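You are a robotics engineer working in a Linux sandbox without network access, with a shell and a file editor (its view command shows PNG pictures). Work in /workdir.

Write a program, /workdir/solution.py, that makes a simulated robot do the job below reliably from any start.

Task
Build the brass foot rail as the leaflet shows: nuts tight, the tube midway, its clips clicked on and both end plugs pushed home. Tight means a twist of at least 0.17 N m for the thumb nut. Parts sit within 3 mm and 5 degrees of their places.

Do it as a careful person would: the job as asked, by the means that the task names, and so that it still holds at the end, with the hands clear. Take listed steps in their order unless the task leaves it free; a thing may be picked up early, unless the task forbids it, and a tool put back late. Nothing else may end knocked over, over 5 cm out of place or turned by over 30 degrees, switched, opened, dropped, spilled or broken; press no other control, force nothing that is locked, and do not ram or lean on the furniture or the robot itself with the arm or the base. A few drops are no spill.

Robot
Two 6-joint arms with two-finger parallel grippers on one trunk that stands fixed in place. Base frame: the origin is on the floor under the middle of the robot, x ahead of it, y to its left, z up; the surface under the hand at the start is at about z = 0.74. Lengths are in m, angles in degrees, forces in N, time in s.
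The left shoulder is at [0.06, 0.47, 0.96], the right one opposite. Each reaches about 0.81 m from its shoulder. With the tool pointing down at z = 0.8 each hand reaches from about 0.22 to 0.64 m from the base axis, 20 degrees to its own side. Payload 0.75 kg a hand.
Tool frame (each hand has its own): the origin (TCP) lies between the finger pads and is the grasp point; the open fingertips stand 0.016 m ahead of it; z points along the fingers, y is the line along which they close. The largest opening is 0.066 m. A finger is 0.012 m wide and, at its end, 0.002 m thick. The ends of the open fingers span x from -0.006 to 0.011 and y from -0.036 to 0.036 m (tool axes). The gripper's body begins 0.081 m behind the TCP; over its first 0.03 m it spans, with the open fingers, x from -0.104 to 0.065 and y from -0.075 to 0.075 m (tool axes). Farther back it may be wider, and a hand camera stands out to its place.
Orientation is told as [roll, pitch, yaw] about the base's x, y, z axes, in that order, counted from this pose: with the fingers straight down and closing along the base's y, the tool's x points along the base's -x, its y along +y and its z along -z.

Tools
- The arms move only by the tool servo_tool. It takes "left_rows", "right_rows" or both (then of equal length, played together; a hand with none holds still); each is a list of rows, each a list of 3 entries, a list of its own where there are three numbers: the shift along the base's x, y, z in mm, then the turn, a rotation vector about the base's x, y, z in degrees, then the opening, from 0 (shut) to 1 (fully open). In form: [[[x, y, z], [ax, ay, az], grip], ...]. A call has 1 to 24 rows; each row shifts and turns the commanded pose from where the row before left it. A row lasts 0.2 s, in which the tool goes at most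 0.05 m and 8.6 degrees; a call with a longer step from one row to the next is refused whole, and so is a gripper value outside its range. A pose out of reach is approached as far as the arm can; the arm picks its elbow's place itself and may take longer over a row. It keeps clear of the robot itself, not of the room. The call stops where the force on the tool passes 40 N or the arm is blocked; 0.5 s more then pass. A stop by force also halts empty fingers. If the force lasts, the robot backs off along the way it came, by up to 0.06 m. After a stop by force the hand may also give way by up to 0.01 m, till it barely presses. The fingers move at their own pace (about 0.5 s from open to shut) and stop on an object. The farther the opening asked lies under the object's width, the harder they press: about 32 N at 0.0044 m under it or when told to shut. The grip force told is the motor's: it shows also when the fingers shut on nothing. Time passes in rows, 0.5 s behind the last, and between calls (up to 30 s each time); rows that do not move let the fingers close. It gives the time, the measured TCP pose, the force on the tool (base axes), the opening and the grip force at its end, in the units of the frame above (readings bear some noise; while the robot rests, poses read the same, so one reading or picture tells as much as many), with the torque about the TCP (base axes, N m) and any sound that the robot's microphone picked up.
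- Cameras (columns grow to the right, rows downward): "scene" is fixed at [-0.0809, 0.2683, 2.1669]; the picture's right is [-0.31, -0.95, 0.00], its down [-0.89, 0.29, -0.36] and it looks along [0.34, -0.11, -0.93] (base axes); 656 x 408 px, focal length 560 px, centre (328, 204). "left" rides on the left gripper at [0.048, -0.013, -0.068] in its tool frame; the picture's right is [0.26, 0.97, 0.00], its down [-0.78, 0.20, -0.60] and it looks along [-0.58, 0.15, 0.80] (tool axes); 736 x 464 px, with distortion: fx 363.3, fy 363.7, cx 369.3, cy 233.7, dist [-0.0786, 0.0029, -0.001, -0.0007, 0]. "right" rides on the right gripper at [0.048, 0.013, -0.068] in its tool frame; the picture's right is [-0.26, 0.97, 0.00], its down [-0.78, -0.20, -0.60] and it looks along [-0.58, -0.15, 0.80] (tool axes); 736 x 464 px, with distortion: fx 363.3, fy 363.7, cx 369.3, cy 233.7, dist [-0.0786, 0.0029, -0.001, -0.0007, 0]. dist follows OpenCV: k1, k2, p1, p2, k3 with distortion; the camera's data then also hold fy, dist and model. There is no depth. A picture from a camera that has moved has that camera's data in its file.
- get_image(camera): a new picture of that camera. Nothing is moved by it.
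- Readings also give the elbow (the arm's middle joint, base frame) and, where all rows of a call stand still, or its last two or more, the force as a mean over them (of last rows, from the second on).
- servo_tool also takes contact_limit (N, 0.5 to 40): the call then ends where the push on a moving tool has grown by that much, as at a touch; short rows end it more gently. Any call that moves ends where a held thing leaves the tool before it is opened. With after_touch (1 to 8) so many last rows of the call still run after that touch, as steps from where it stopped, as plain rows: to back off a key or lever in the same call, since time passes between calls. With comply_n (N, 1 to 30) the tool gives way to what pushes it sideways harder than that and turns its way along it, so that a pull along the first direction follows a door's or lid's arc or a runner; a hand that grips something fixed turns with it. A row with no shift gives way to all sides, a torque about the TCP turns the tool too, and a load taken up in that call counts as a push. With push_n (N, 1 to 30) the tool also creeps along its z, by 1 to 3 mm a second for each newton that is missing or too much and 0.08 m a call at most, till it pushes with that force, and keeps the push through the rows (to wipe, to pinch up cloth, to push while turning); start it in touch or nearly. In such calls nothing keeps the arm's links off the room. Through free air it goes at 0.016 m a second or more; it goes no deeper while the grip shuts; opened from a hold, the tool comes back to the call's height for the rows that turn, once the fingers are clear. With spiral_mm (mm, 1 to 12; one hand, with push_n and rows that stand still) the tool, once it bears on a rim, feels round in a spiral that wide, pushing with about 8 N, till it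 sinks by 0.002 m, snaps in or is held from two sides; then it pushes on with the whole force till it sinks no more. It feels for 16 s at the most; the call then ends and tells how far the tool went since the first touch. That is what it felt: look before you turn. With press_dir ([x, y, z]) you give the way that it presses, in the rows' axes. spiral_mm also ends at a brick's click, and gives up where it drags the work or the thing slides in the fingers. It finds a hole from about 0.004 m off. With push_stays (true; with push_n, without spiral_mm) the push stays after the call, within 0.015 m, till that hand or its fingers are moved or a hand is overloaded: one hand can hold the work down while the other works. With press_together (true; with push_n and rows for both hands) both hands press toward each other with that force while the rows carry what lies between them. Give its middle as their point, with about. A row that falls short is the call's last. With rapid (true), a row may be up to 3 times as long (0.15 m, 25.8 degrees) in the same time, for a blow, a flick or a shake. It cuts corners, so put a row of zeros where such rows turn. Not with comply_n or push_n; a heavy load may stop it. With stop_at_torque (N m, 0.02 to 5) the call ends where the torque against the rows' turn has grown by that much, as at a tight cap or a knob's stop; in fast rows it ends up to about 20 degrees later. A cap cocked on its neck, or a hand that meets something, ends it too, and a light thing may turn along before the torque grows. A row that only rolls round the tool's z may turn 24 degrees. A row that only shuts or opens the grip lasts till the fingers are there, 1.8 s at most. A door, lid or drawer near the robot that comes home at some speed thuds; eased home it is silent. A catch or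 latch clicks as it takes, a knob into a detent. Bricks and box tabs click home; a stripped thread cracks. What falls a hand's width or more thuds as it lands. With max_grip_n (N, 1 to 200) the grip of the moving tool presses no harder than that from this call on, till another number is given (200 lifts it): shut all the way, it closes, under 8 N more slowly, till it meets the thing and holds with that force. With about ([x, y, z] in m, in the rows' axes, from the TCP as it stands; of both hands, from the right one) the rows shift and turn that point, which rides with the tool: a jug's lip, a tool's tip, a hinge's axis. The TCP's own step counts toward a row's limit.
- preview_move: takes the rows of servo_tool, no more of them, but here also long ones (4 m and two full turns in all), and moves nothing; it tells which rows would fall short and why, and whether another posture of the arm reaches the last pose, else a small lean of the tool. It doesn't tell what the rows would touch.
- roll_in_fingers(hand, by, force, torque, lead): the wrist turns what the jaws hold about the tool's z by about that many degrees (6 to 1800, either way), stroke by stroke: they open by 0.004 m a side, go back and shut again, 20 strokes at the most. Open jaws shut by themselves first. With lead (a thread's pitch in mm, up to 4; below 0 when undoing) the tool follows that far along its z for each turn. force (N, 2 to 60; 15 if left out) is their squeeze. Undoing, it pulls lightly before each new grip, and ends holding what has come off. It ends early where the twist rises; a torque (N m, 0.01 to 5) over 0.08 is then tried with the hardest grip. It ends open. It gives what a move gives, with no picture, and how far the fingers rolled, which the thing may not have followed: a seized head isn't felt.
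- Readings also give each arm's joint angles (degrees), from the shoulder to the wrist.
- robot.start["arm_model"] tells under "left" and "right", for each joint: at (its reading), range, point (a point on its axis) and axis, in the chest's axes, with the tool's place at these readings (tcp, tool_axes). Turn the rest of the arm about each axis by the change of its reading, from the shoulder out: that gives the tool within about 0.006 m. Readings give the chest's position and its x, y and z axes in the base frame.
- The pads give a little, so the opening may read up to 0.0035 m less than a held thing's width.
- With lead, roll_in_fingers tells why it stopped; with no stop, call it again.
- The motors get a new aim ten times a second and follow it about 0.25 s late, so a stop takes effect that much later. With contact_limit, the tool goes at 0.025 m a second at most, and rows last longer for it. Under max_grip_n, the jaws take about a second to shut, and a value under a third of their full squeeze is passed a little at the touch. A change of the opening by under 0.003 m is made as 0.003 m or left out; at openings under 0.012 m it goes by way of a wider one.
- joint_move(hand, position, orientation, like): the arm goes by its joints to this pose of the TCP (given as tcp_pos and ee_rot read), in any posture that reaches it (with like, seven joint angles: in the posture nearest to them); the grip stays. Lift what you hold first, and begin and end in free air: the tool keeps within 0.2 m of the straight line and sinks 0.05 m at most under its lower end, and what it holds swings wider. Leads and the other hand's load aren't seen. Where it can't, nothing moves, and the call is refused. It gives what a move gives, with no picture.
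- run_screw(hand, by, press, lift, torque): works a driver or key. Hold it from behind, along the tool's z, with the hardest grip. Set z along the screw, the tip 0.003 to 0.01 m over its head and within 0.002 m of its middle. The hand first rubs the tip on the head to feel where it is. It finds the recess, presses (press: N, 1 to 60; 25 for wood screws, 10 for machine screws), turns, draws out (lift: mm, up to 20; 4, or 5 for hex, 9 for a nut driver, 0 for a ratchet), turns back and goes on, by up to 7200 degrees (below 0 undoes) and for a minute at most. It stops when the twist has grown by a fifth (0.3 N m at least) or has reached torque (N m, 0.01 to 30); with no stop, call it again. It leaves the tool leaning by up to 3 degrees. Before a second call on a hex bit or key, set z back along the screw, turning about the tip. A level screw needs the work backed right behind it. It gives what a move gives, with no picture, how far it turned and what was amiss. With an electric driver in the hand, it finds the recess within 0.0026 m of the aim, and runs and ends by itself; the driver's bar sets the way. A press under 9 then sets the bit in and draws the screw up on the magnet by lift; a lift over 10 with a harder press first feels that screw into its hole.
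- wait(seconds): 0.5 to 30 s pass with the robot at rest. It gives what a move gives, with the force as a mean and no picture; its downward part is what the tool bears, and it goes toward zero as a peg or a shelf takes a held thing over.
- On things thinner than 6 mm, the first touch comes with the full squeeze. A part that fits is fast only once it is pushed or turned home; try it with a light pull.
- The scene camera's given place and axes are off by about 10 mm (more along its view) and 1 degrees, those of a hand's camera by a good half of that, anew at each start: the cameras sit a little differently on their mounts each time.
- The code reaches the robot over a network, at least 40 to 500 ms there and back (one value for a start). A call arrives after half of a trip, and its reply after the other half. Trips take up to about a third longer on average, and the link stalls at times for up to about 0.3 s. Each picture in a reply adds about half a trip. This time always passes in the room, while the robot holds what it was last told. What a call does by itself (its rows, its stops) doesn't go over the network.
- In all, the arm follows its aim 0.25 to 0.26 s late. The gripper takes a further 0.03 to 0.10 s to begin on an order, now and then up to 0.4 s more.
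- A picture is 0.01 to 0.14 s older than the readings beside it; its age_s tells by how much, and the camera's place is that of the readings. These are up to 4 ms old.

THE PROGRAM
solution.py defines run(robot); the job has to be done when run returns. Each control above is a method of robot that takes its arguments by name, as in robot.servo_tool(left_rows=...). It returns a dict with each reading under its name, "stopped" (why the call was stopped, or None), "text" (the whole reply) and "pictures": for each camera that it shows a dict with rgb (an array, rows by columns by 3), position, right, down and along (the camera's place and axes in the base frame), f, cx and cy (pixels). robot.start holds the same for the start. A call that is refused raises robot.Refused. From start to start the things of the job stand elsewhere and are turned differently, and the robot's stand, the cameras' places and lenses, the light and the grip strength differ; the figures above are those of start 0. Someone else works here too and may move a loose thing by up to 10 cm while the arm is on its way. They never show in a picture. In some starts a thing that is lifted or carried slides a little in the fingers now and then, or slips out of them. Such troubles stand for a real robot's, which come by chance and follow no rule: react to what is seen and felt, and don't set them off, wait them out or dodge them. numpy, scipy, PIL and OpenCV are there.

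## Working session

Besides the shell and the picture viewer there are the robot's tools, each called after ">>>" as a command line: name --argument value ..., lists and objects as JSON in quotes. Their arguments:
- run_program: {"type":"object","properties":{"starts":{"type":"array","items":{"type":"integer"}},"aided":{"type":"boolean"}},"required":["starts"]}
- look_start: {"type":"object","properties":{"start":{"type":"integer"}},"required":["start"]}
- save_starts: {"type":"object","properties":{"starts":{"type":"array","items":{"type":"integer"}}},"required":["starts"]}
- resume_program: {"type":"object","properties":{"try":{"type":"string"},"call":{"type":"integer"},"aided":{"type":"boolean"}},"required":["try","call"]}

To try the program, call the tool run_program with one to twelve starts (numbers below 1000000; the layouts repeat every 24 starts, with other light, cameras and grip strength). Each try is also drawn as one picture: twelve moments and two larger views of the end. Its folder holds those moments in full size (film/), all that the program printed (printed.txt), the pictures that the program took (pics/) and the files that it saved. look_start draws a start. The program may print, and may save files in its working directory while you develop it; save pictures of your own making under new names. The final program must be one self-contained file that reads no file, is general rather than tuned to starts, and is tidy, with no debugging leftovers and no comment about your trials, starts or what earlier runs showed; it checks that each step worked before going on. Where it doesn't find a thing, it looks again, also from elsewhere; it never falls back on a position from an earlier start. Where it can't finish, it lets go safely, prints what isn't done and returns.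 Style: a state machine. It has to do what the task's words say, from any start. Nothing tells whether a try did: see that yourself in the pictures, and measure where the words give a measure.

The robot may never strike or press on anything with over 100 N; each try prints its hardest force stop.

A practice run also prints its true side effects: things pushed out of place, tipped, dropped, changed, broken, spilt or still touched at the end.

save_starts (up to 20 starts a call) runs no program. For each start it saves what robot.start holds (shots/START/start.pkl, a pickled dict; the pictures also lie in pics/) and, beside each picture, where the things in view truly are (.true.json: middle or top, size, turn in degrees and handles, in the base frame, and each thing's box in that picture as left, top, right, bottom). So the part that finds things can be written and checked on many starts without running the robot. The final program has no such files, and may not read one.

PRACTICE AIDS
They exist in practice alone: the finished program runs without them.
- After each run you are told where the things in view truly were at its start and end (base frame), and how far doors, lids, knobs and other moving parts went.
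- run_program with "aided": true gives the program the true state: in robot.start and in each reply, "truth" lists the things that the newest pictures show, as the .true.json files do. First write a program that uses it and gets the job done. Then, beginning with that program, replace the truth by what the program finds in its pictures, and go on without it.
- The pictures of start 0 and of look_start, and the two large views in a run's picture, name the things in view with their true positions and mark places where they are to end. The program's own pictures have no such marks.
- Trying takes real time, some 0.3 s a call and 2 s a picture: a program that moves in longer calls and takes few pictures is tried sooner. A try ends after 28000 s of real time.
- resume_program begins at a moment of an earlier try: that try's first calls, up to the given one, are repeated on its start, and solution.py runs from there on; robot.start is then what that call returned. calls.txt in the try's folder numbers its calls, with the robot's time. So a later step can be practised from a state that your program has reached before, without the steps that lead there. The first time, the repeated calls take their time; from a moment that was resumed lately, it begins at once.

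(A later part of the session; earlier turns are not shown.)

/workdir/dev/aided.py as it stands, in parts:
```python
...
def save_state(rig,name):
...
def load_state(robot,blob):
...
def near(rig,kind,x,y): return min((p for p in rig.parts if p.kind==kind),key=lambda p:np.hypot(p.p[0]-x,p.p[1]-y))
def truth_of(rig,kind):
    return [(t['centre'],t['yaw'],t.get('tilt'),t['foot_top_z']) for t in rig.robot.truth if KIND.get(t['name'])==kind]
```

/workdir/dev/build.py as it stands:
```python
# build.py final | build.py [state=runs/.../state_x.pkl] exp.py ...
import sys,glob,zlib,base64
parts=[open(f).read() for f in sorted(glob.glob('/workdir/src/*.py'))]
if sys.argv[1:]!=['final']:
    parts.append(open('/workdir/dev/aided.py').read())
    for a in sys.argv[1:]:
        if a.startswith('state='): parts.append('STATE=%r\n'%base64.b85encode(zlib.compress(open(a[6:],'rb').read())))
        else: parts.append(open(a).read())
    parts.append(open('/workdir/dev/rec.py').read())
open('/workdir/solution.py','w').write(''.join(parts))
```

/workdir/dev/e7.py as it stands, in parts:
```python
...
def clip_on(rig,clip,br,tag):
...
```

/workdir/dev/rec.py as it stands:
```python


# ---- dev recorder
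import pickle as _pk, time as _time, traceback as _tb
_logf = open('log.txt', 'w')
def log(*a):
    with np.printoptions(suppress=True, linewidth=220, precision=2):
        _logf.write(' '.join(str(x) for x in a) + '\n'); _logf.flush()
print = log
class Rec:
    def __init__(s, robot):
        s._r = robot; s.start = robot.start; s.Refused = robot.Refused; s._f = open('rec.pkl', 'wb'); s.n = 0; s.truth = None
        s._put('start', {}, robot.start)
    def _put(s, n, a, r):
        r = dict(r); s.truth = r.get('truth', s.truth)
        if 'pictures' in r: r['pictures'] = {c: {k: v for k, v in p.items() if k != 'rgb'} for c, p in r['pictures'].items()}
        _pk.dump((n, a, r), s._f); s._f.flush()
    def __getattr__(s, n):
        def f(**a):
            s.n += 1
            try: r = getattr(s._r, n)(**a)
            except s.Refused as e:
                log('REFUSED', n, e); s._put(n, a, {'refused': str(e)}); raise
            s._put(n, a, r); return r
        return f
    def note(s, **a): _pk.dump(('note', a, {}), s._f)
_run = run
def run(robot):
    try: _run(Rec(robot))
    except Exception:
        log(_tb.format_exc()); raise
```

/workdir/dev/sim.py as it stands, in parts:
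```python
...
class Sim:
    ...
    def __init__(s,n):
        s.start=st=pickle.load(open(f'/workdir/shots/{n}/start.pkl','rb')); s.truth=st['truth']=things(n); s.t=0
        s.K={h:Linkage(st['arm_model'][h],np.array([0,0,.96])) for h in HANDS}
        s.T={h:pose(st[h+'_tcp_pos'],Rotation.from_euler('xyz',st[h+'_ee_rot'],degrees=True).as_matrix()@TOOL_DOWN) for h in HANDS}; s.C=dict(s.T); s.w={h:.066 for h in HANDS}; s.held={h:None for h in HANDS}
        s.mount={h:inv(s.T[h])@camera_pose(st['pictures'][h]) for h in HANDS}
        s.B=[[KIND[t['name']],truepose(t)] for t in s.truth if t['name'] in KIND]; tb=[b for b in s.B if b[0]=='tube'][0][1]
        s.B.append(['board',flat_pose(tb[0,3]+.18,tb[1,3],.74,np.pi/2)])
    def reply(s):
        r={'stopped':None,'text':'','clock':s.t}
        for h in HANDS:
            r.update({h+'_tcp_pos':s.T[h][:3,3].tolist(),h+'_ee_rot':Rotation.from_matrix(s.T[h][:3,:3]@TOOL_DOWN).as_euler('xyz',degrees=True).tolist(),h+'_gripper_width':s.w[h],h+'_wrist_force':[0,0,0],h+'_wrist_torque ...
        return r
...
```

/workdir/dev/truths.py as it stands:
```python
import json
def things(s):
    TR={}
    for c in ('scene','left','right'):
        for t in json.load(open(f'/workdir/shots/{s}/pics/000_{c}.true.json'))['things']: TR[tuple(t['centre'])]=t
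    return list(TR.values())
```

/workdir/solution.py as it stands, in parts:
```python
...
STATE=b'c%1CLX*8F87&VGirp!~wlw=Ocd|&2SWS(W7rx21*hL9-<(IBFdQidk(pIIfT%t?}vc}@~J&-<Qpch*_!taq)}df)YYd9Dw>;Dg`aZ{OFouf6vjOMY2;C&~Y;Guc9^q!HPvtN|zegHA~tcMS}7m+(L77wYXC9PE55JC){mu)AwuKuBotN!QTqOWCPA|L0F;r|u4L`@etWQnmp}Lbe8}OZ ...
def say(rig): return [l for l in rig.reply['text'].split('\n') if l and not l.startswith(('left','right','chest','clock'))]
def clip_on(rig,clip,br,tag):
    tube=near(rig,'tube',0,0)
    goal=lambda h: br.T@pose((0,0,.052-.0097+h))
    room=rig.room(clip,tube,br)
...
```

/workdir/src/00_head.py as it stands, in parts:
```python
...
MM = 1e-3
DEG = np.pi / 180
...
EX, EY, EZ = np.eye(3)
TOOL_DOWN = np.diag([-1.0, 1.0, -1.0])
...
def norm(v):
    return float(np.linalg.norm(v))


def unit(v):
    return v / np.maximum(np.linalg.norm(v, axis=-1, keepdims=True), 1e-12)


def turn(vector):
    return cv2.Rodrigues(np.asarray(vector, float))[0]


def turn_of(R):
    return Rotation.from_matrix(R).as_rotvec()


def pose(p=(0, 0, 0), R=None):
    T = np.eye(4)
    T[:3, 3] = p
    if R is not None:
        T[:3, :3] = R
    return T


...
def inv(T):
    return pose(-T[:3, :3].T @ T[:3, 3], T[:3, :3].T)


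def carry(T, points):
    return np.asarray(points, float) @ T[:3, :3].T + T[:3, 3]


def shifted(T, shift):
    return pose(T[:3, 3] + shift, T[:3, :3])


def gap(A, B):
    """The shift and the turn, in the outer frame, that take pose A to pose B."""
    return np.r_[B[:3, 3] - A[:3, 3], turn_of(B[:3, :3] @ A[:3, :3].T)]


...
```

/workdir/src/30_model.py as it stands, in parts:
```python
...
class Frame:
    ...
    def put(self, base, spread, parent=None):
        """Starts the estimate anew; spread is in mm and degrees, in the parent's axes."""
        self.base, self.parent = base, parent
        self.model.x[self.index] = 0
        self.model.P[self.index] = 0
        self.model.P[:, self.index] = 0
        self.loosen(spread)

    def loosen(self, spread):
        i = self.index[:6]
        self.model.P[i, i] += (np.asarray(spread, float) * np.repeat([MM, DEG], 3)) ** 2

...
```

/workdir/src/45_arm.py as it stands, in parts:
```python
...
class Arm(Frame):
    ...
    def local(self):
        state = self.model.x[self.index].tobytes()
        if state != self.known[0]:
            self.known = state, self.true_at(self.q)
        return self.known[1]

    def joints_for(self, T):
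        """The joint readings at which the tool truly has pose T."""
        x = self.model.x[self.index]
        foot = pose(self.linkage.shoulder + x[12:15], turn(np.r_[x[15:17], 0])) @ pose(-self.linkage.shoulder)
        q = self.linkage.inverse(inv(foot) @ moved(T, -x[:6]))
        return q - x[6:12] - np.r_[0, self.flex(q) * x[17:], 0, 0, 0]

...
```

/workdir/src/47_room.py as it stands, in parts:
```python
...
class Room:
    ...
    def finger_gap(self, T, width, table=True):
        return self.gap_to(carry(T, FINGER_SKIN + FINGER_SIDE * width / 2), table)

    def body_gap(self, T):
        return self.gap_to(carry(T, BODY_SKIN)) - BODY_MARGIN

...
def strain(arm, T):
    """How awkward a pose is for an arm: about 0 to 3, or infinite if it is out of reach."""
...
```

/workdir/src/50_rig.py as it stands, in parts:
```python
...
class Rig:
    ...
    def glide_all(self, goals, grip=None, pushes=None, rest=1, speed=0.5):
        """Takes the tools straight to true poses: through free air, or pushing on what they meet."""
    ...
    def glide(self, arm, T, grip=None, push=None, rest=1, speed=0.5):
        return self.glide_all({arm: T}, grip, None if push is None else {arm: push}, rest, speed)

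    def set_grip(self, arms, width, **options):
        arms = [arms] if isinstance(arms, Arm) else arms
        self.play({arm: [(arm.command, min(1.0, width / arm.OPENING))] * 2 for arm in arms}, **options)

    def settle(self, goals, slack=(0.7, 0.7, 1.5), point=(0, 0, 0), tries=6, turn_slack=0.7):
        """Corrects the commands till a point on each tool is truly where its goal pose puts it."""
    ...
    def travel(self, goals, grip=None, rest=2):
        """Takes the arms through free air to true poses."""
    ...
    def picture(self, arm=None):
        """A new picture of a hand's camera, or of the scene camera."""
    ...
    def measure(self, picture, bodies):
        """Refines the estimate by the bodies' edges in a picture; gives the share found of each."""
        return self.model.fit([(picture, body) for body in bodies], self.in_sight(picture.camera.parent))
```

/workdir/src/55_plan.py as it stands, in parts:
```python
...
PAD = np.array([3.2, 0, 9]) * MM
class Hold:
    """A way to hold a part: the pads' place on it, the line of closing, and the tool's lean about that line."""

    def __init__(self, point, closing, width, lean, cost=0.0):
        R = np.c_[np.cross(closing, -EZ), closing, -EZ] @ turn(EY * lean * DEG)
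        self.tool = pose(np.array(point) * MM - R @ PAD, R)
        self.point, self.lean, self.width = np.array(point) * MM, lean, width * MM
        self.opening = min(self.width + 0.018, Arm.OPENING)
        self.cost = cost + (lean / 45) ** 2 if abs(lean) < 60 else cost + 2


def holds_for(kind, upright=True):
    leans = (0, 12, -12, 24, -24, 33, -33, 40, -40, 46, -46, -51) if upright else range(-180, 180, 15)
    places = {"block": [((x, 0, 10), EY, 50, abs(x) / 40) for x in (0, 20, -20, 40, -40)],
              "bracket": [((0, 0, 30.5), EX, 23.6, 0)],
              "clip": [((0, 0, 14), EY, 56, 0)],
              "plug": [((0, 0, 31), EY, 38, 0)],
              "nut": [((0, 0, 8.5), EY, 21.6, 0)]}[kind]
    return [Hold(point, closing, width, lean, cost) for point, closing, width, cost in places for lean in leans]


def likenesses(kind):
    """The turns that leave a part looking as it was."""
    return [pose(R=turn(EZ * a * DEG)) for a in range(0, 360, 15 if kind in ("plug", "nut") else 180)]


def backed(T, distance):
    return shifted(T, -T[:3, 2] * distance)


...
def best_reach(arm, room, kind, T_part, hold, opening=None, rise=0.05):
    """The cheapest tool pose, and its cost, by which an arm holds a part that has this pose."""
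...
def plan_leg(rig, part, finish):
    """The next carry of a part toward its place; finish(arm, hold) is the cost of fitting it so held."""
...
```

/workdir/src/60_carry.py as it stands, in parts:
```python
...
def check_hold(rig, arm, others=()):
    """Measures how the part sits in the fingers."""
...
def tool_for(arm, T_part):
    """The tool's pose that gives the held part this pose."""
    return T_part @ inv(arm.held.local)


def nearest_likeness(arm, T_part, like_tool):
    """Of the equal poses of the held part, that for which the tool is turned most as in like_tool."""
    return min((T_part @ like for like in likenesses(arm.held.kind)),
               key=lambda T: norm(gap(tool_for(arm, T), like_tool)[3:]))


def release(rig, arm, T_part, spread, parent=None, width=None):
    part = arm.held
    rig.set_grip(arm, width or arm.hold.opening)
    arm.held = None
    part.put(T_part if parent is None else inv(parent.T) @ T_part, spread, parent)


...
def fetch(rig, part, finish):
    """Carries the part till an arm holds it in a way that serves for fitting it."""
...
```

>>> resume_program --try "018_start9" --call 185 --aided true

```text
start 9: the program crashed; ended at 264 s after 0 calls; force stops 0; side effects: none; picture: runs/019_start9/film.png
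truly, at the start (base frame, m): oak block middle [0.392, 0.429, 0.749], turned 0.0 degrees; rail bracket middle [0.635, -0.364, 0.766], turned 103.0 degrees; oak block middle [0.372, 0.273, 0.749], turned -91.0 degrees; rail bracket middle [0.306, -0.294, 0.766], turned 120.0 degrees; brass tube middle [0.28, 0.02, 0.771], turned 180.0 degrees; end plug middle [0.499, -0.29, 0.762], turned -101.0 degrees; end plug middle [0.315, -0.42, 0.762], turned -88.0 degrees; thumb nut middle [0.229, 0.016, 0.746], turned -89.0 degrees; thumb nut middle [0.333, -0.052, 0.746], turned 180.0 degrees; thumb nut middle [0.386, -0.043, 0.746], turned -55.0 degrees; thumb nut middle [0.527, -0.344, 0.746], turned -105.0 degrees; saddle clip middle [0.449, 0.285, 0.757], turned -25.0 degrees; saddle clip middle [0.562, 0.336, 0.757], turned 148.0 degrees; leaflet middle [0.689, 0.015, 0.873], turned -94.0 degrees
truly, at the end (base frame, m): oak block middle [0.46, 0.155, 0.771], turned -90.0 degrees; rail bracket middle [0.459, -0.116, 0.807], turned 90.0 degrees; oak block middle [0.459, -0.116, 0.771], turned 90.0 degrees; rail bracket middle [0.46, 0.155, 0.807], turned -90.0 degrees; brass tube middle [0.46, 0.018, 0.832], turned -174.0 degrees; end plug middle [0.315, -0.42, 0.762], turned -88.0 degrees; thumb nut middle [0.229, 0.016, 0.746], turned -89.0 degrees; thumb nut middle [0.333, -0.052, 0.746], turned 180.0 degrees; thumb nut middle [0.386, -0.043, 0.746], turned -55.0 degrees; saddle clip middle [0.449, 0.285, 0.757], turned -25.0 degrees; saddle clip middle [0.562, 0.336, 0.757], turned 148.0 degrees; leaflet middle [0.689, 0.015, 0.873], turned -94.0 degrees
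Traceback (most recent call last):
  File "solution.py", line 1513, in run
    try: _run(Rec(robot))
         ~~~~^^^^^^^^^^^^
  File "solution.py", line 1484, in run
    clip_on(rig,near(rig,'clip',.449,.285),near(rig,'bracket',.46,.155),'u'); save_state(rig,'v')
    ~~~~~~~^^^^^^^^^^^^^^^^^^^^^^^^^^^^^^^^^^^^^^^^^^^^^^^^^^^^^^^^^^^^^^^^^
  File "solution.py", line 1466, in clip_on
    arm=fetch(rig,clip,finish)
  File "solution.py", line 1338, in fetch
    raise Trouble(f"no way to take the {part.kind}")
<run_path>.Trouble: no way to take the clip
```

```bash
cd /workdir; d=$(ls -d runs/* | tail -1); echo $d; cat $d/log.txt; ls $d/pics
```

```text
runs/019_start9
Traceback (most recent call last):
  File "solution.py", line 1513, in run
    try: _run(Rec(robot))
         ~~~~^^^^^^^^^^^^
  File "solution.py", line 1484, in run
    clip_on(rig,near(rig,'clip',.449,.285),near(rig,'bracket',.46,.155),'u'); save_state(rig,'v')
    ~~~~~~~^^^^^^^^^^^^^^^^^^^^^^^^^^^^^^^^^^^^^^^^^^^^^^^^^^^^^^^^^^^^^^^^^
  File "solution.py", line 1466, in clip_on
    arm=fetch(rig,clip,finish)
  File "solution.py", line 1338, in fetch
    raise Trouble(f"no way to take the {part.kind}")
<run_path>.Trouble: no way to take the clip

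220_right.json
220_right.png
```

```bash
cd /workdir; cat > dev/st.py <<'EOF'
exec(open('/workdir/dev/lib.py').read()); exec(open('/workdir/dev/aided.py').read()); log=print
import zlib,base64
class _R: pass
def state(f): return load_state(_R(),base64.b85encode(zlib.compress(open(f,'rb').read())))
EOF
cat > dev/t24.py <<'EOF'
exec(open('dev/st.py').read())
rig=state('runs/018_start9/state_t.pkl'); clip=near(rig,'clip',.449,.285); br=near(rig,'bracket',.46,.155); tube=near(rig,'tube',0,0)
room=rig.room(clip); room2=rig.room(clip,tube,br); goal=br.T@pose((0,0,.0423))
for h in holds_for('clip'):
    o=[]
    for rm,T0 in ((room,clip.T),(room2,goal)):
        for like in likenesses('clip'):
            T=T0@like@h.tool; o.append((round(strain(rig.left,T),1),round(rm.finger_gap(T,h.opening,False)*1e3,1),round(rm.body_gap(T)*1e3)))
    print(h.lean,o)
EOF
python3 dev/t24.py
```

```text
0 [(0.0, np.float64(-9.5), -12), (inf, np.float64(-7.2), -10), (0.0, 30.0, 23), (0.1, 30.0, 23)]
12 [(0.0, np.float64(-15.2), -19), (inf, np.float64(-1.3), 1), (0.0, 30.0, 23), (0.1, 30.0, 23)]
-12 [(0.0, np.float64(-1.0), 1), (inf, np.float64(-16.9), -20), (0.0, 30.0, 23), (0.1, 30.0, 23)]
24 [(0.0, np.float64(-13.5), -23), (inf, np.float64(-1.0), 9), (0.2, 30.0, 23), (0.1, 30.0, 23)]
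-24 [(inf, np.float64(-0.7), 18), (inf, np.float64(-11.8), -22), (0.1, 30.0, 23), (0.2, 30.0, 23)]
33 [(0.0, np.float64(-14.4), -23), (inf, np.float64(-0.7), 15), (1.4, 30.0, 23), (0.1, 30.0, 23)]
-33 [(inf, np.float64(-0.4), 23), (inf, np.float64(-13.0), -25), (0.1, 30.0, 23), (1.0, 30.0, 23)]
40 [(0.7, np.float64(-14.7), -23), (inf, np.float64(-0.2), 23), (inf, 30.0, 23), (0.1, 30.0, 23)]
-40 [(inf, np.float64(-0.2), 23), (inf, np.float64(-12.7), -23), (0.1, 30.0, 23), (inf, 30.0, 23)]
46 [(inf, np.float64(-14.2), -21), (inf, np.float64(0.3), 11), (inf, 30.0, 23), (0.1, 30.0, 23)]
-46 [(inf, np.float64(0.1), 18), (inf, np.float64(-16.9), -22), (0.2, 30.0, 23), (inf, 30.0, 23)]
-51 [(inf, np.float64(0.3), 10), (inf, np.float64(-9.9), -19), (0.2, 30.0, 23), (inf, 30.0, 23)]
```

```bash
cd /workdir; python3 - <<'EOF'
s=open('src/55_plan.py').read()
s=s.replace('''    def __init__(self, point, closing, width, lean, cost=0.0):
        R = np.c_[np.cross(closing, -EZ), closing, -EZ] @ turn(EY * lean * DEG)
        self.tool = pose(np.array(point) * MM - R @ PAD, R)
''','''    def __init__(self, point, closing, width, lean, cost=0.0, beyond=0.0):
        R = np.c_[np.cross(closing, -EZ), closing, -EZ] @ turn(EY * lean * DEG)
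        self.tool = pose(np.array(point) * MM - R @ (PAD + EZ * beyond * MM), R)
''')
s=s.replace('''abs(x) / 40) for x in (0, 20, -20, 40, -40)],
              "bracket": [((0, 0, 30.5), EX, 23.6, 0)],
              "clip": [((0, 0, 14), EY, 56, 0)],
              "plug": [((0, 0, 31), EY, 38, 0)],
              "nut": [((0, 0, 8.5), EY, 21.6, 0)]}[kind]
    return [Hold(point, closing, width, lean, cost) for point, closing, width, cost in places for lean in leans]''','''abs(x) / 40, 0) for x in (0, 20, -20, 40, -40)],
              "bracket": [((0, 0, 30.5), EX, 23.6, 0, 0)],
              "clip": [((0, 0, 14), EY, 56, 0, 0), ((0, 0, 9.7), EX, 23.6, 0.5, 23.7)],
              "plug": [((0, 0, 31), EY, 38, 0, 0)],
              "nut": [((0, 0, 8.5), EY, 21.6, 0, 0)]}[kind]
    return [Hold(point, closing, width, lean, cost, beyond) for point, closing, width, cost, beyond in places for lean in leans]''')
open('src/55_plan.py','w').write(s)
s=open('dev/e7.py').read()
s=s.replace("clip_on(rig,near(rig,'clip',.449,.285),","clip_on(rig,near(rig,'clip',.562,.336),")
open('dev/e7.py','w').write(s)
EOF
python3 dev/build.py state=runs/018_start9/state_t.pkl dev/e7.py; python3 dev/sim.py 9 2>&1 | tail -3; head -3 /tmp/sim/log.txt
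```

```text
  File "/workdir/solution.py", line 1280, in grasp
    raise Trouble("the grasp missed")
<run_path>.Trouble: the grasp missed
plan clip left 0.05 None time 0.2
grasp clip left lean 0 [ 0.  0. 14.] found 0.5447209314754544 shift [-1.47  1.05  0.02 -0.01 -0.01  7.1 ]
  at [-86.88 -19.25 110.11  -1.78   2.77  98.29]
```

>>> resume_program --try "018_start9" --call 185 --aided true

```text
start 9: the program ran to its end; ended at 314 s after 39 calls; force stops 0; side effects: none; picture: runs/020_start9/film.png
truly, at the start (base frame, m): oak block middle [0.392, 0.429, 0.749], turned 0.0 degrees; rail bracket middle [0.635, -0.364, 0.766], turned 103.0 degrees; oak block middle [0.372, 0.273, 0.749], turned -91.0 degrees; rail bracket middle [0.306, -0.294, 0.766], turned 120.0 degrees; brass tube middle [0.28, 0.02, 0.771], turned 180.0 degrees; end plug middle [0.499, -0.29, 0.762], turned -101.0 degrees; end plug middle [0.315, -0.42, 0.762], turned -88.0 degrees; thumb nut middle [0.229, 0.016, 0.746], turned -89.0 degrees; thumb nut middle [0.333, -0.052, 0.746], turned 180.0 degrees; thumb nut middle [0.386, -0.043, 0.746], turned -55.0 degrees; thumb nut middle [0.527, -0.344, 0.746], turned -105.0 degrees; saddle clip middle [0.449, 0.285, 0.757], turned -25.0 degrees; saddle clip middle [0.562, 0.336, 0.757], turned 148.0 degrees; leaflet middle [0.689, 0.015, 0.873], turned -94.0 degrees
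truly, at the end (base frame, m): oak block middle [0.46, 0.155, 0.771], turned -90.0 degrees; rail bracket middle [0.459, -0.116, 0.807], turned 90.0 degrees; oak block middle [0.459, -0.116, 0.771], turned 90.0 degrees; rail bracket middle [0.46, 0.155, 0.807], turned -90.0 degrees; brass tube middle [0.46, 0.018, 0.832], turned -177.0 degrees; end plug middle [0.499, -0.29, 0.762], turned -101.0 degrees; end plug middle [0.315, -0.42, 0.762], turned -88.0 degrees; thumb nut middle [0.229, 0.016, 0.746], turned -89.0 degrees; thumb nut middle [0.333, -0.052, 0.746], turned 180.0 degrees; thumb nut middle [0.386, -0.043, 0.746], turned -55.0 degrees; thumb nut middle [0.527, -0.344, 0.746], turned -105.0 degrees; saddle clip middle [0.449, 0.285, 0.757], turned -25.0 degrees; saddle clip middle [0.46, 0.155, 0.84], turned 90.0 degrees; leaflet middle [0.689, 0.015, 0.873], turned -94.0 degrees
```

```bash
cd /workdir; d=$(ls -d runs/* | tail -1); echo $d; cat $d/log.txt; ls $d/pics | grep png
```

```text
runs/020_start9
plan clip left 0.05 None time 0.2
grasp clip left lean 0 [ 0.  0. 14.] found 0.7424422782245576 shift [-0.39  0.53 -0.02 -0.   -0.01  0.37]
  at [ 0.29  0.4   0.66  0.15 -0.11 -0.22]
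  width 0.0548 [ 2.43 -1.13  0.96 -0.2  -0.72 -0.11]
  hold [0.52 0.37 0.46 0.49] [-2.76  0.2  -0.15 -0.12 -0.19 -0.36] width 0.0548
  hold [0.52 0.3  0.35 0.48] [ 0.01 -0.03  0.02  0.09  0.08  0.12] width 0.0548
local [ 3.42  0.17 23.75] [ -0.16   0.05 179.76] [([0.449, 0.285, 0.757], -25.0, 0, [0.74, 0.774]), ([0.461, 0.157, 0.859], 90.0, 0, [0.842, 0.877])]
settled False [ 1.19  0.53 13.13  0.02 -0.04 -0.07] [ 0.1 -0.7 -4.8]
SAVED u call 206
down 0.008 0 [-1.09  0.29  7.59  0.15  0.15 -0.14] [-2.1  2.4  2.6] 0.0548 []
down 0.004 0 [-0.97  0.01  3.89  0.16  0.15 -0.13] [ 0.6 -1.4  3.2] 0.0548 []
down 0 0 [-0.41 -0.4   1.1   0.05  0.06 -0.12] [ 2.3 -1.9  6.9] 0.0548 []
down 0 3 [-0.17 -0.49  1.1   0.04 -0.03 -0.12] [ 4.9 -4.1  8. ] 0.0548 []
[([0.449, 0.285, 0.757], -25.0, 0, [0.74, 0.774]), ([0.46, 0.155, 0.841], 90.0, 0, [0.824, 0.859])]
down 0 6 [ 0.14 -0.75  1.11 -0.16 -0.01 -0.02] [-1.6  1.6  8.8] 0.0548 []
down 0 10 [ 0.1  -0.68  1.03 -0.28 -0.18  0.28] [ 1.3 -1.6 13.5] 0.0548 []
down 0 14 [-0.13 -0.27  0.32 -0.27 -0.08  0.29] [-3.9  3.4 13.1] 0.055 ['heard: snap']
[([0.449, 0.285, 0.757], -25.0, 0, [0.74, 0.774]), ([0.46, 0.155, 0.84], 90.0, 0, [0.823, 0.858])]
down 0 18 [-0.17 -0.15  0.31 -0.26  0.02  0.29] [ 0.2  1.5 18.3] 0.0548 []
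down 0 22 [-0.07 -0.14  0.31 -0.25  0.02  0.29] [-1.6  2.3 22.8] 0.0548 []
down 0 26 [-0.07 -0.14  0.2  -0.25  0.02  0.29] [-0.9  1.8 26.1] 0.055 []
[([0.449, 0.285, 0.757], -25.0, 0, [0.74, 0.774]), ([0.46, 0.155, 0.84], 90.0, 0, [0.823, 0.858])]
  hold [0.53 0.29 0.26] [-0.03  0.   -0.32 -0.24 -0.18  0.07] width 0.0548
[-0.23 -0.3   0.31 -0.39 -0.22  0.24]
seen [0.5652293734193444, 0.2872408271452713, 0.3768179356628659] [-0.34 -0.04  0.34 -0.15  0.07  0.46] [([0.449, 0.285, 0.757], -25.0, 0, [0.74, 0.774]), ([0.46, 0.155, 0.84], 90.0, 0, [0.823, 0.858])]
SAVED v call 224
221_right.png
224_left.png
235_left.png
237_left.png
249_left.png
253_left.png
258_left.png
260_left.png
263_left.png
```

```bash
cd /workdir
cat > dev/e8.py <<'EOF'
def say(rig): return [l for l in rig.reply['text'].split('\n') if l and not l.startswith(('left','right','chest','clock'))]
def clip_on(rig,clip,br,tag):
    tube=near(rig,'tube',0,0)
    goal=lambda h: br.T@pose((0,0,.052-.0097+h))
    room=rig.room(clip,tube,br)
    finish=lambda arm,hold: best_reach(arm,room,'clip',goal(0),hold)[0]+hold.cost+(2 if hold.width>.03 else 0)
    arm=fetch(rig,clip,finish)
    planned=best_reach(arm,room,'clip',goal(0),arm.hold)[1]
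    like=inv(goal(0))@nearest_likeness(arm,goal(0),planned)
    at=lambda h: tool_for(arm,goal(h)@like)
    err=lambda: gap(goal(0)@like,clip.T)/U
    rig.travel({arm:at(.045)}); check_hold(rig,arm,[br,tube,rig.board])
    rig.glide(arm,at(.02),rest=2); check_hold(rig,arm,[br,tube,rig.board]); log('local',clip.local[:3,3]/MM,turn_of(clip.local[:3,:3]@TOOL_DOWN)/DEG,truth_of(rig,'clip'))
    ok=rig.settle({arm:at(.013)},(.7,.7,1.5),point=clip.local[:3,3]); log('settled',ok,err(),arm.force)
    for h,f in ((.006,0),(0.001,1)):
        rig.glide(arm,at(h),push=-EZ*f,speed=.15,rest=2); log('down',h,f,err(),arm.force,arm.width,say(rig))
    release(rig,arm,goal(0.001)@like,[.5,.5,1,1,1,1],rig.board)
    T=arm.T; rig.glide(arm,backed(T,.03),rest=2); log('seen',rig.measure(rig.picture(arm),[clip,br,tube]),err(),truth_of(rig,'clip'))
    top=carry(clip.T,(0,0,.0343)); P=pose(top-T[:3,:3]@[.004,0,.0152],T[:3,:3])
    rig.set_grip(arm,0); rig.glide(arm,shifted(P,EZ*.005)); log(gap(P,arm.T)/U)
    for f in (1,6,10,14,18,22):
        rig.glide(arm,P,push=-EZ*f,speed=.15,rest=2); log('press',f,gap(P,arm.T)/U,arm.force,say(rig),rig.reply.get('heard'))
        if say(rig): break
    rig.glide(arm,shifted(P,EZ*.04),grip=1,rest=2); log('seen',rig.measure(rig.picture(arm),[clip,br,tube]),err(),truth_of(rig,'clip'))
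def plug_in(rig,plug,side):
    tube=near(rig,'tube',0,0); out=tube.T[:3,0]*np.sign(tube.T[1,0])*side
    def goal(d):
        out=tube.T[:3,0]*np.sign(tube.T[1,0])*side
        return pose(carry(tube.T,(0,0,.019))+out*(.22-.0267+d),np.c_[EX,np.cross(out,EX),out])
    room=rig.room(plug,tube)
    finish=lambda arm,hold: best_reach(arm,room,'plug',goal(0),hold,rise=0.03)[0]+hold.cost
    arm=fetch(rig,plug,finish)
    planned=best_reach(arm,room,'plug',goal(0),arm.hold,rise=0.03)[1]; log('planned',planned,arm.joints_for(planned)/DEG)
    like=inv(goal(0))@nearest_likeness(arm,goal(0),planned)
    at=lambda d: tool_for(arm,goal(d)@like)
    err=lambda: gap(goal(0)@like,plug.T)/U
    br=near(rig,'bracket',.46,side*.135)
    check_hold(rig,arm)
    rig.travel({arm:at(.06)}); check_hold(rig,arm,[tube,br]); log(err(),truth_of(rig,'plug'),truth_of(rig,'tube'))
    rig.glide(arm,at(.038),rest=2); check_hold(rig,arm,[tube,br]);  log(err(),truth_of(rig,'plug'),plug.p)
    ok=rig.settle({arm:at(.031)},(.8,1.5,.8),point=plug.local[:3,3]); log('settled',ok,err(),arm.force)
    save_state(rig,'x')
    for d,f in ((.022,0),(.014,0),(.006,0),(0,0),(0,2),(0,4),(0,6),(0,8),(0,10),(0,13),(0,16)):
        rig.glide(arm,at(d),push=-out*f,speed=.15,rest=2); log('in',d,f,err(),arm.force,(arm.command-arm.q)/DEG,say(rig))
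        if f in (2,8,16) or say(rig) or err()[1]*side<-4: rig.picture(arm); log(truth_of(rig,'plug'),truth_of(rig,'tube'))
        if err()[1]*side<-4: break
    rig.glide(arm,arm.T,push=0*EZ); log(err())
    release(rig,arm,goal(0)@like,[.5,2,.5,1,1,1],rig.board); rig.glide(arm,backed(arm.T,.04),rest=2); rig.picture(arm); log(truth_of(rig,'plug'),truth_of(rig,'tube'))
def run(robot):
    rig=load_state(robot,STATE); L,R=rig.arms
    clip_on(rig,near(rig,'clip',.449,.285),near(rig,'bracket',.46,-.115),'u'); save_state(rig,'w')
    plug_in(rig,near(rig,'plug',.315,-.42),-1); save_state(rig,'y')
EOF
cat > dev/t24.py <<'EOF'
exec(open('dev/st.py').read())
rig=state('runs/020_start9/state_v.pkl'); clip=near(rig,'clip',.449,.285); br=near(rig,'bracket',.46,-.155); tube=near(rig,'tube',0,0)
room2=rig.room(clip,tube,br); goal=br.T@pose((0,0,.0423))
leg=plan_leg(rig,clip,lambda arm,hold: best_reach(arm,room2,'clip',goal,hold)[0]+hold.cost); print(leg and (leg.cost,leg.arm.name,leg.hold.lean,leg.hold.width,leg.rest))
plug=near(rig,'plug',.315,-.42); out=-EY; goal=pose(carry(tube.T,(0,0,.019))+out*(.22-.0267),np.c_[EX,np.cross(out,EX),out]); room=rig.room(plug,tube)
for h in holds_for('plug'):
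    c,T=best_reach(rig.right,room,'plug',goal,h,rise=.03); print(h.lean,c,None if T is None else (T[:3,0],T[:3,2],rig.right.joints_for(T)/DEG))
EOF
python3 dev/t24.py
```

```text
(3.7745371085737434, 'left', -12, 0.023600000000000003, array([[ 0.87, -0.5 ,  0.  ,  0.28],
       [ 0.5 ,  0.87,  0.  , -0.  ],
       [ 0.  ,  0.  ,  1.  ,  0.74],
       [ 0.  ,  0.  ,  0.  ,  1.  ]]))
0 inf None
12 1.038514925889889 (array([ 0.98, -0.21, -0.  ]), array([ 0.21,  0.98, -0.  ]), array([  8.9 ,  59.2 , 102.73, 112.82,  83.15, 105.96]))
-12 0.43525927229353667 (array([-0.85,  0.21,  0.49]), array([ 0.18,  0.98, -0.1 ]), array([  8.38,  56.31, 101.65, 108.22,  76.93, -40.22]))
24 0.3428804890941672 (array([-0.46, -0.41, -0.79]), array([-0.2 ,  0.91, -0.35]), array([   8.71,   55.16,   83.99,   76.28,   76.1 , -106.63]))
-24 0.2653084360920304 (array([0.24, 0.41, 0.88]), array([-0.11,  0.91, -0.39]), array([ 8.86, 52.01, 90.31, 79.94, 69.7 , 55.72]))
33 0.2425339181899372 (array([-0.59, -0.54, -0.59]), array([-0.39,  0.84, -0.39]), array([  9.84,  59.73,  72.07,  66.31,  84.41, -84.59]))
-33 0.22928356506408282 (array([0.22, 0.54, 0.81]), array([-0.14,  0.84, -0.53]), array([10.66, 49.19, 88.21, 70.84, 65.62, 64.29]))
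40 0.20458552236599217 (array([-0.54, -0.64, -0.54]), array([-0.45,  0.77, -0.45]), array([ 11.26,  60.52,  66.81,  59.99,  86.69, -79.66]))
-40 0.2048121748894064 (array([0.2 , 0.64, 0.74]), array([-0.17,  0.77, -0.62]), array([12.39, 47.59, 86.06, 63.09, 63.58, 71.62]))
46 0.1765191034276281 (array([-0.49, -0.72, -0.49]), array([-0.51,  0.69, -0.51]), array([ 12.64,  61.55,  62.  ,  54.86,  89.29, -75.78]))
-46 0.18751442655374712 (array([0.18, 0.72, 0.67]), array([-0.19,  0.69, -0.69]), array([14.08, 46.66, 83.88, 56.12, 62.73, 78.17]))
-51 0.17023997720419654 (array([0.  , 0.78, 0.63]), array([-0.  ,  0.63, -0.78]), array([17.19, 39.86, 92.57, 56.15, 47.6 , 69.2 ]))
```

```bash
cd /workdir; python3 dev/build.py state=runs/020_start9/state_v.pkl dev/e8.py; python3 -m pyflakes solution.py 2>&1 | head
```

```text
python3.13: No module named pyflakes
```

>>> resume_program --try "020_start9" --call 224 --aided true

```text
start 9: the program ran to its end; ended at 420 s after 72 calls; force stops 0; side effects: none; picture: runs/021_start9/film.png
truly, at the start (base frame, m): oak block middle [0.392, 0.429, 0.749], turned 0.0 degrees; rail bracket middle [0.635, -0.364, 0.766], turned 103.0 degrees; oak block middle [0.372, 0.273, 0.749], turned -91.0 degrees; rail bracket middle [0.306, -0.294, 0.766], turned 120.0 degrees; brass tube middle [0.28, 0.02, 0.771], turned 180.0 degrees; end plug middle [0.499, -0.29, 0.762], turned -101.0 degrees; end plug middle [0.315, -0.42, 0.762], turned -88.0 degrees; thumb nut middle [0.229, 0.016, 0.746], turned -89.0 degrees; thumb nut middle [0.333, -0.052, 0.746], turned 180.0 degrees; thumb nut middle [0.386, -0.043, 0.746], turned -55.0 degrees; thumb nut middle [0.527, -0.344, 0.746], turned -105.0 degrees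; saddle clip middle [0.449, 0.285, 0.757], turned -25.0 degrees; saddle clip middle [0.562, 0.336, 0.757], turned 148.0 degrees; leaflet middle [0.689, 0.015, 0.873], turned -94.0 degrees
truly, at the end (base frame, m): oak block middle [0.46, 0.155, 0.771], turned -90.0 degrees; rail bracket middle [0.459, -0.114, 0.807], turned 90.0 degrees; oak block middle [0.459, -0.116, 0.771], turned 90.0 degrees; rail bracket middle [0.46, 0.155, 0.807], turned -90.0 degrees; brass tube middle [0.46, 0.028, 0.832], turned -174.0 degrees; end plug middle [0.499, -0.29, 0.762], turned -101.0 degrees; end plug middle [0.459, -0.194, 0.832], turned 3.0 degrees; thumb nut middle [0.229, 0.016, 0.746], turned -89.0 degrees; thumb nut middle [0.333, -0.052, 0.746], turned 180.0 degrees; thumb nut middle [0.386, -0.043, 0.746], turned -55.0 degrees; saddle clip middle [0.459, -0.114, 0.84], turned -90.0 degrees; saddle clip middle [0.46, 0.155, 0.84], turned 90.0 degrees; leaflet middle [0.689, 0.015, 0.873], turned -94.0 degrees
```

```bash
cd /workdir; d=$(ls -d runs/* | tail -1); echo $d; cat $d/log.txt; ls $d/pics | grep png | tr '\n' ' '
```

```text
runs/021_start9
plan clip left 4.77 (array([250., -30., 740.]), 0.0) time 0.7
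grasp clip left lean -12 [0.  0.  9.7] found 0.6673888247150892 shift [ 0.18 -0.01 -0.02  0.01 -0.    0.21]
  at [-0.27 -0.69  0.84 -0.05  0.12 -0.05]
  width 0.0232 [ 0.14 -0.68  1.24 -0.1   0.04 -0.03]
  hold [0.7] [-0.46 -0.08 -0.07  0.01  1.02  0.26] width 0.0232
put down [-0.69  1.41  0.32  0.04 -0.01  0.06] [ 0.  -2.1  4.3]
  seen [0.6186393408435443] [-0.86  1.48 -0.07  0.05 -0.   -0.31]
plan clip right 1.03 None time 0.3
grasp clip right lean 0 [0.  0.  9.7] found 0.634511055633343 shift [ 0.59  0.67 -0.08 -0.03 -0.01  0.78]
  at [-0.47 -0.24  0.8  -0.19  0.    0.16]
  width 0.0232 [-0.   -0.06  0.54  0.    0.21  0.07]
  hold [0.52 0.64 0.64 0.52] [-0.54 -0.22  0.33 -0.59  0.95  0.74] width 0.0232
  hold [0.59 0.67 0.58 0.69] [ 0.14 -0.06 -0.32  0.43  0.2  -0.34] width 0.0232
local [ 2.75 -0.29 42.95] [ 0.78  1.02 90.39] [([0.461, -0.116, 0.859], -90.0, 1, [0.842, 0.877])]
settled True [ 0.17 -0.33 12.18  0.04  0.06 -0.14] [ 8.6  6.  -2.6]
down 0.006 0 [ 1.57  0.92 10.15  0.45 -0.33 -0.  ] [ 0.1 -0.1  5.1] 0.0232 []
down 0.001 1 [ 3.3   1.28  8.48  0.46 -0.85 -0.17] [2.2 0.8 8.1] 0.0232 []
seen [0.6920697021452781, 0.6900089200672419, 0.6093455017544055] [-0.35 -0.01  0.86 -0.42  0.08  0.19] [([0.46, -0.115, 0.842], -90.0, 0, [0.824, 0.859])]
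[-0.36 -0.08  5.21 -0.02  0.16  0.3 ]
press 1 [-0.3   0.12  1.13  0.08  0.06  0.23] [3.1 1.4 6.9] [] None
press 6 [ 0.19  0.44  0.86  0.09 -0.15  0.04] [ 1.2  2.2 10.7] [] None
press 10 [-0.01  0.24  0.78  0.09 -0.15  0.05] [ 1.7  2.6 13.7] [] None
press 14 [ 0.    0.03  0.62 -0.22  0.15  0.02] [-7.  -4.6 13.6] [] None
press 18 [-0.81 -1.06  0.74 -0.11  0.06  0.04] [ 6.7  6.9 14. ] [] None
press 22 [-0.73 -0.06 -0.16 -0.01 -0.04  0.15] [-6.9 -5.  20.2] ['heard: snap'] snap
seen [0.6362380948888838, 0.6248467968679818, 0.548799390235616] [-0.46  0.02  0.67 -0.51  0.29  0.17] [([0.461, -0.114, 0.84], -90.0, 0, [0.823, 0.858])]
SAVED w call 267
plan plug right 0.77 None time 0.4
grasp plug right lean -12 [ 0.  0. 31.] found 0.7397360516884003 shift [ 0.8  -0.23 -0.02 -0.01 -0.   -0.  ]
  at [-0.51 -0.87 -0.45 -0.24  0.09 -0.05]
  width 0.0365 [-1.02 -0.88 -0.56 -0.17  0.21 -0.17]
planned [[-0.85  0.5   0.18  0.46]
 [ 0.21 -0.    0.98 -0.22]
 [ 0.49  0.87 -0.1   0.83]
 [ 0.    0.    0.    1.  ]] [  8.43  56.45 101.74 108.43  77.09 -40.49]
  hold [0.6] [-0.15 -0.19 -0.64 -0.22 -0.51  0.03] width 0.0365
  hold [0.44 0.51 0.59] [ 0.68 -0.18 -0.27  0.38  0.52  0.01] width 0.0365
[ -3.   -60.46   2.53   0.1   -0.59   0.61] [([0.499, -0.29, 0.762], -101.0, 0, [0.74, 0.785]), ([0.459, -0.257, 0.835], 1.0, 91, [0.807, 0.862])] [([0.46, 0.018, 0.832], -7.0, 90, [0.813, 0.851])]
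  hold [0.46 0.52 0.6 ] [-0.01 -0.09  0.04  0.17  0.01 -0.01] width 0.0365
[ -1.52 -38.25   0.95   0.17  -0.25   0.43] [([0.499, -0.29, 0.762], -101.0, 0, [0.74, 0.785]), ([0.46, -0.235, 0.833], 1.0, 91, [0.806, 0.86])] [ 0.46 -0.21  0.83]
settled True [ -0.24 -30.86   0.05   0.11   0.06  -0.12] [-2.6  0.4 -5.3]
SAVED x call 284
in 0.022 0 [  0.08 -23.46   0.6    0.07  -0.05  -0.01] [-4.1 -2.3  1. ] [ 0.56 -0.8  -0.91  0.76  0.07  0.32] []
in 0.014 0 [ -0.07 -14.56   0.03  -0.03  -0.05   0.04] [-6.1 -2.   2.6] [ 0.42 -0.45 -0.86  0.71  0.2   0.15] []
in 0.006 0 [ 0.11 -6.26  0.02 -0.05 -0.07  0.04] [-6.1 -2.1  4.1] [ 0.38 -0.47 -0.81  0.69  0.23  0.26] []
in 0 0 [ 0.55 -2.95 -0.37 -0.12  0.04 -0.01] [-6.3 -3.5  2.3] [ 0.79 -0.58 -0.84  1.06  0.18  0.08] []
in 0 2 [-1.25  1.81 -0.06 -0.04  0.02  0.24] [ 3.1 -2.6 -2.1] [ 1.16 -1.07 -0.23  0.2   0.42 -0.37] []
[([0.499, -0.29, 0.762], -101.0, 0, [0.74, 0.785]), ([0.46, -0.196, 0.832], 1.0, 91, [0.805, 0.859])] [([0.46, 0.026, 0.832], -94.0, 90, [0.813, 0.852])]
in 0 4 [-3.1   4.65  0.27  0.05 -0.    0.6 ] [ 4.6 -2.7 -2.5] [ 1.36 -1.24 -0.23 -0.38  0.51  0.25] []
[([0.499, -0.29, 0.762], -101.0, 0, [0.74, 0.785]), ([0.458, -0.193, 0.832], 1.0, 91, [0.805, 0.859])] [([0.46, 0.028, 0.832], -78.0, 90, [0.813, 0.852])]
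[-2.91  4.49  0.17  0.05 -0.    0.5 ]
[([0.499, -0.29, 0.762], -101.0, 0, [0.74, 0.785]), ([0.459, -0.194, 0.832], 3.0, 93, [0.804, 0.86])] [([0.46, 0.028, 0.832], -174.0, 90, [0.813, 0.851])]
SAVED y call 296
264_left.png 266_left.png 275_left.png 280_left.png 284_right.png 290_right.png 292_right.png 300_right.png 310_right.png 313_right.png 320_right.png 322_right.png 324_right.png 335_right.png 337_right.png 341_right.png 
```

```bash
cd /workdir
cat > dev/e9.py <<'EOF'
def say(rig): return rig.reply.get('heard'),rig.reply['stopped']
def socket(tube,side,d):
    out=tube.T[:3,0]*np.sign(tube.T[1,0])*side
    return pose(carry(tube.T,(0,0,.019))+out*(.22-.0267+d),np.c_[unit(np.cross(np.cross(out,EX),out)),unit(np.cross(out,EX)),out])
def plug_in(rig,plug,side):
    tube=near(rig,'tube',0,0); goal=lambda d: socket(tube,side,d); out=goal(0)[:3,2]
    room=rig.room(plug,tube)
    finish=lambda arm,hold: best_reach(arm,room,'plug',goal(0),hold,rise=0.03)[0]+hold.cost
    arm=fetch(rig,plug,finish)
    planned=best_reach(arm,room,'plug',goal(0),arm.hold,rise=0.03)[1]; log('planned',arm.joints_for(planned)/DEG)
    like=inv(goal(0))@nearest_likeness(arm,goal(0),planned)
    at=lambda d: tool_for(arm,goal(d)@like)
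    err=lambda: gap(goal(0)@like,plug.T)/U
    br=near(rig,'bracket',.46,side*.135)
    rig.travel({arm:at(.06)}); check_hold(rig,arm,[tube,br]); log(err(),truth_of(rig,'plug'),truth_of(rig,'tube'),tube.p/MM)
    rig.glide(arm,at(.038),rest=2); check_hold(rig,arm,[tube,br]);  log(err(),truth_of(rig,'plug'),tube.p/MM)
    ok=rig.settle({arm:at(.031)},(.8,1.5,.8),point=plug.local[:3,3]); log('settled',ok,err(),arm.force)
    for d,f in ((.018,0),(.005,0)):
        rig.glide(arm,at(d),push=-out*f,speed=.15,rest=2); log('in',d,f,err(),arm.force,say(rig))
    release(rig,arm,goal(.0062)@like,[1,2,1,2,2,2],rig.board); rig.glide(arm,backed(arm.T,.04),rest=2); rig.picture(arm); log(truth_of(rig,'plug'),truth_of(rig,'tube'))
def run(robot):
    rig=load_state(robot,STATE); L,R=rig.arms; tube=near(rig,'tube',0,0); pr=near(rig,'plug',.46,-.2); pl=near(rig,'plug',.499,-.29)
    tube.put(inv(rig.board.T)@shifted(tube.T,EY*.0095),[1,.2,.2,0,.05,.05],rig.board); pr.put(inv(rig.board.T)@socket(tube,-1,.0062),[1,1,1,2,2,2],rig.board)
    plug_in(rig,pl,1); save_state(rig,'z')
    room=rig.room(tube,pl,pr); P={}
    for a,p in ((L,pl),(R,pr)):
        o=[(best_reach(a,room,'plug',socket(tube,a.side,.0062),h,.001,rise=.02),h) for h in [Hold((0,0,45),EY,0,l,abs(l)/20,6.2) for l in (0,8,-8,16,-16,24,-24)]]
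        (c,T),h=min(o,key=lambda o:o[0][0]+o[1].cost); P[a]=T; log(a.name,c,h.lean,a.joints_for(T)/DEG)
    out={a:socket(tube,a.side,0)[:3,2] for a in P}; rel={a:inv(socket(tube,a.side,0))@P[a] for a in P}
    rig.travel({a:shifted(P[a],out[a]*.035) for a in P},grip=0)
    tube.loosen([2,0,0,0,0,0])
    for a,p in ((L,pl),(R,pr)):
        p.loosen([2,0,0,0,0,0]); log('see',rig.measure(rig.picture(a),[p,tube,near(rig,'bracket',.46,a.side*.135),near(rig,'clip',.46,a.side*.135)]),tube.p/MM,gap(socket(tube,a.side,0),p.T)[:3]/MM,truth_of(rig,'plug'),truth_of(rig,'tube'))
    P={a:socket(tube,a.side,0)@rel[a] for a in P}
    rig.glide_all({a:shifted(P[a],out[a]*.004) for a in P}); log(rig.settle({a:shifted(P[a],out[a]*.004) for a in P},(1,1.5,1),tries=3),[gap(P[a],a.T)/U for a in P])
    n=0
    for f in (1,3,6,9,12,15,18,21,24,27):
        rig.glide_all(P,pushes={a:-out[a]*f for a in P},speed=.25,rest=2); log('press',f,[gap(P[a],a.T)/U for a in P],L.force,R.force,say(rig))
        n+=bool(rig.reply.get('heard'))
        if rig.reply['stopped'] or max(norm(gap(P[a],a.T)[:3]) for a in P)>.016 or n>=2: break
    rig.picture(L); log(truth_of(rig,'plug'),truth_of(rig,'tube')); rig.picture(R); log(truth_of(rig,'plug'),truth_of(rig,'tube'))
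    rig.glide_all({a:a.T for a in P},pushes={a:0*EZ for a in P},speed=.25); log([gap(P[a],a.T)/U for a in P])
    rig.glide_all({a:shifted(P[a],out[a]*.03) for a in P},rest=2)
    tube.loosen([4,0,0,0,0,0])
    for a,p in ((L,pl),(R,pr)):
        p.put(inv(tube.T)@socket(tube,a.side,0),[2,.1,.1,.1,.1,.1],tube); log('see',rig.measure(rig.picture(a),[p,tube,near(rig,'bracket',.46,a.side*.135),near(rig,'clip',.46,a.side*.135)]),tube.p/MM,gap(socket(tube,a.side,0),p.T)[:3]/MM,truth_of(rig,'plug'),truth_of(rig,'tube'))
    save_state(rig,'p')
EOF
python3 dev/build.py state=runs/021_start9/state_y.pkl dev/e9.py
```

```text
(no output)
```

>>> resume_program --try "021_start9" --call 296 --aided true

```text
start 9: the program ran to its end; ended at 517 s after 59 calls; force stops 0; side effects: none; picture: runs/022_start9/film.png
truly, at the start (base frame, m): oak block middle [0.392, 0.429, 0.749], turned 0.0 degrees; rail bracket middle [0.635, -0.364, 0.766], turned 103.0 degrees; oak block middle [0.372, 0.273, 0.749], turned -91.0 degrees; rail bracket middle [0.306, -0.294, 0.766], turned 120.0 degrees; brass tube middle [0.28, 0.02, 0.771], turned 180.0 degrees; end plug middle [0.499, -0.29, 0.762], turned -101.0 degrees; end plug middle [0.315, -0.42, 0.762], turned -88.0 degrees; thumb nut middle [0.229, 0.016, 0.746], turned -89.0 degrees; thumb nut middle [0.333, -0.052, 0.746], turned 180.0 degrees; thumb nut middle [0.386, -0.043, 0.746], turned -55.0 degrees; thumb nut middle [0.527, -0.344, 0.746], turned -105.0 degrees; saddle clip middle [0.449, 0.285, 0.757], turned -25.0 degrees; saddle clip middle [0.562, 0.336, 0.757], turned 148.0 degrees; leaflet middle [0.689, 0.015, 0.873], turned -94.0 degrees
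truly, at the end (base frame, m): oak block middle [0.46, 0.155, 0.771], turned -90.0 degrees; rail bracket middle [0.459, -0.114, 0.807], turned 90.0 degrees; oak block middle [0.459, -0.116, 0.771], turned 90.0 degrees; rail bracket middle [0.46, 0.155, 0.807], turned -90.0 degrees; brass tube middle [0.46, 0.028, 0.832], turned -171.0 degrees; end plug middle [0.461, 0.245, 0.832], turned 0.0 degrees; end plug middle [0.459, -0.188, 0.832], turned 0.0 degrees; thumb nut middle [0.229, 0.016, 0.746], turned -89.0 degrees; thumb nut middle [0.333, -0.052, 0.746], turned 180.0 degrees; thumb nut middle [0.386, -0.043, 0.746], turned -55.0 degrees; thumb nut middle [0.527, -0.344, 0.746], turned -105.0 degrees; saddle clip middle [0.459, -0.114, 0.84], turned -90.0 degrees; saddle clip middle [0.46, 0.155, 0.84], turned 90.0 degrees; leaflet middle [0.689, 0.015, 0.873], turned -94.0 degrees
```

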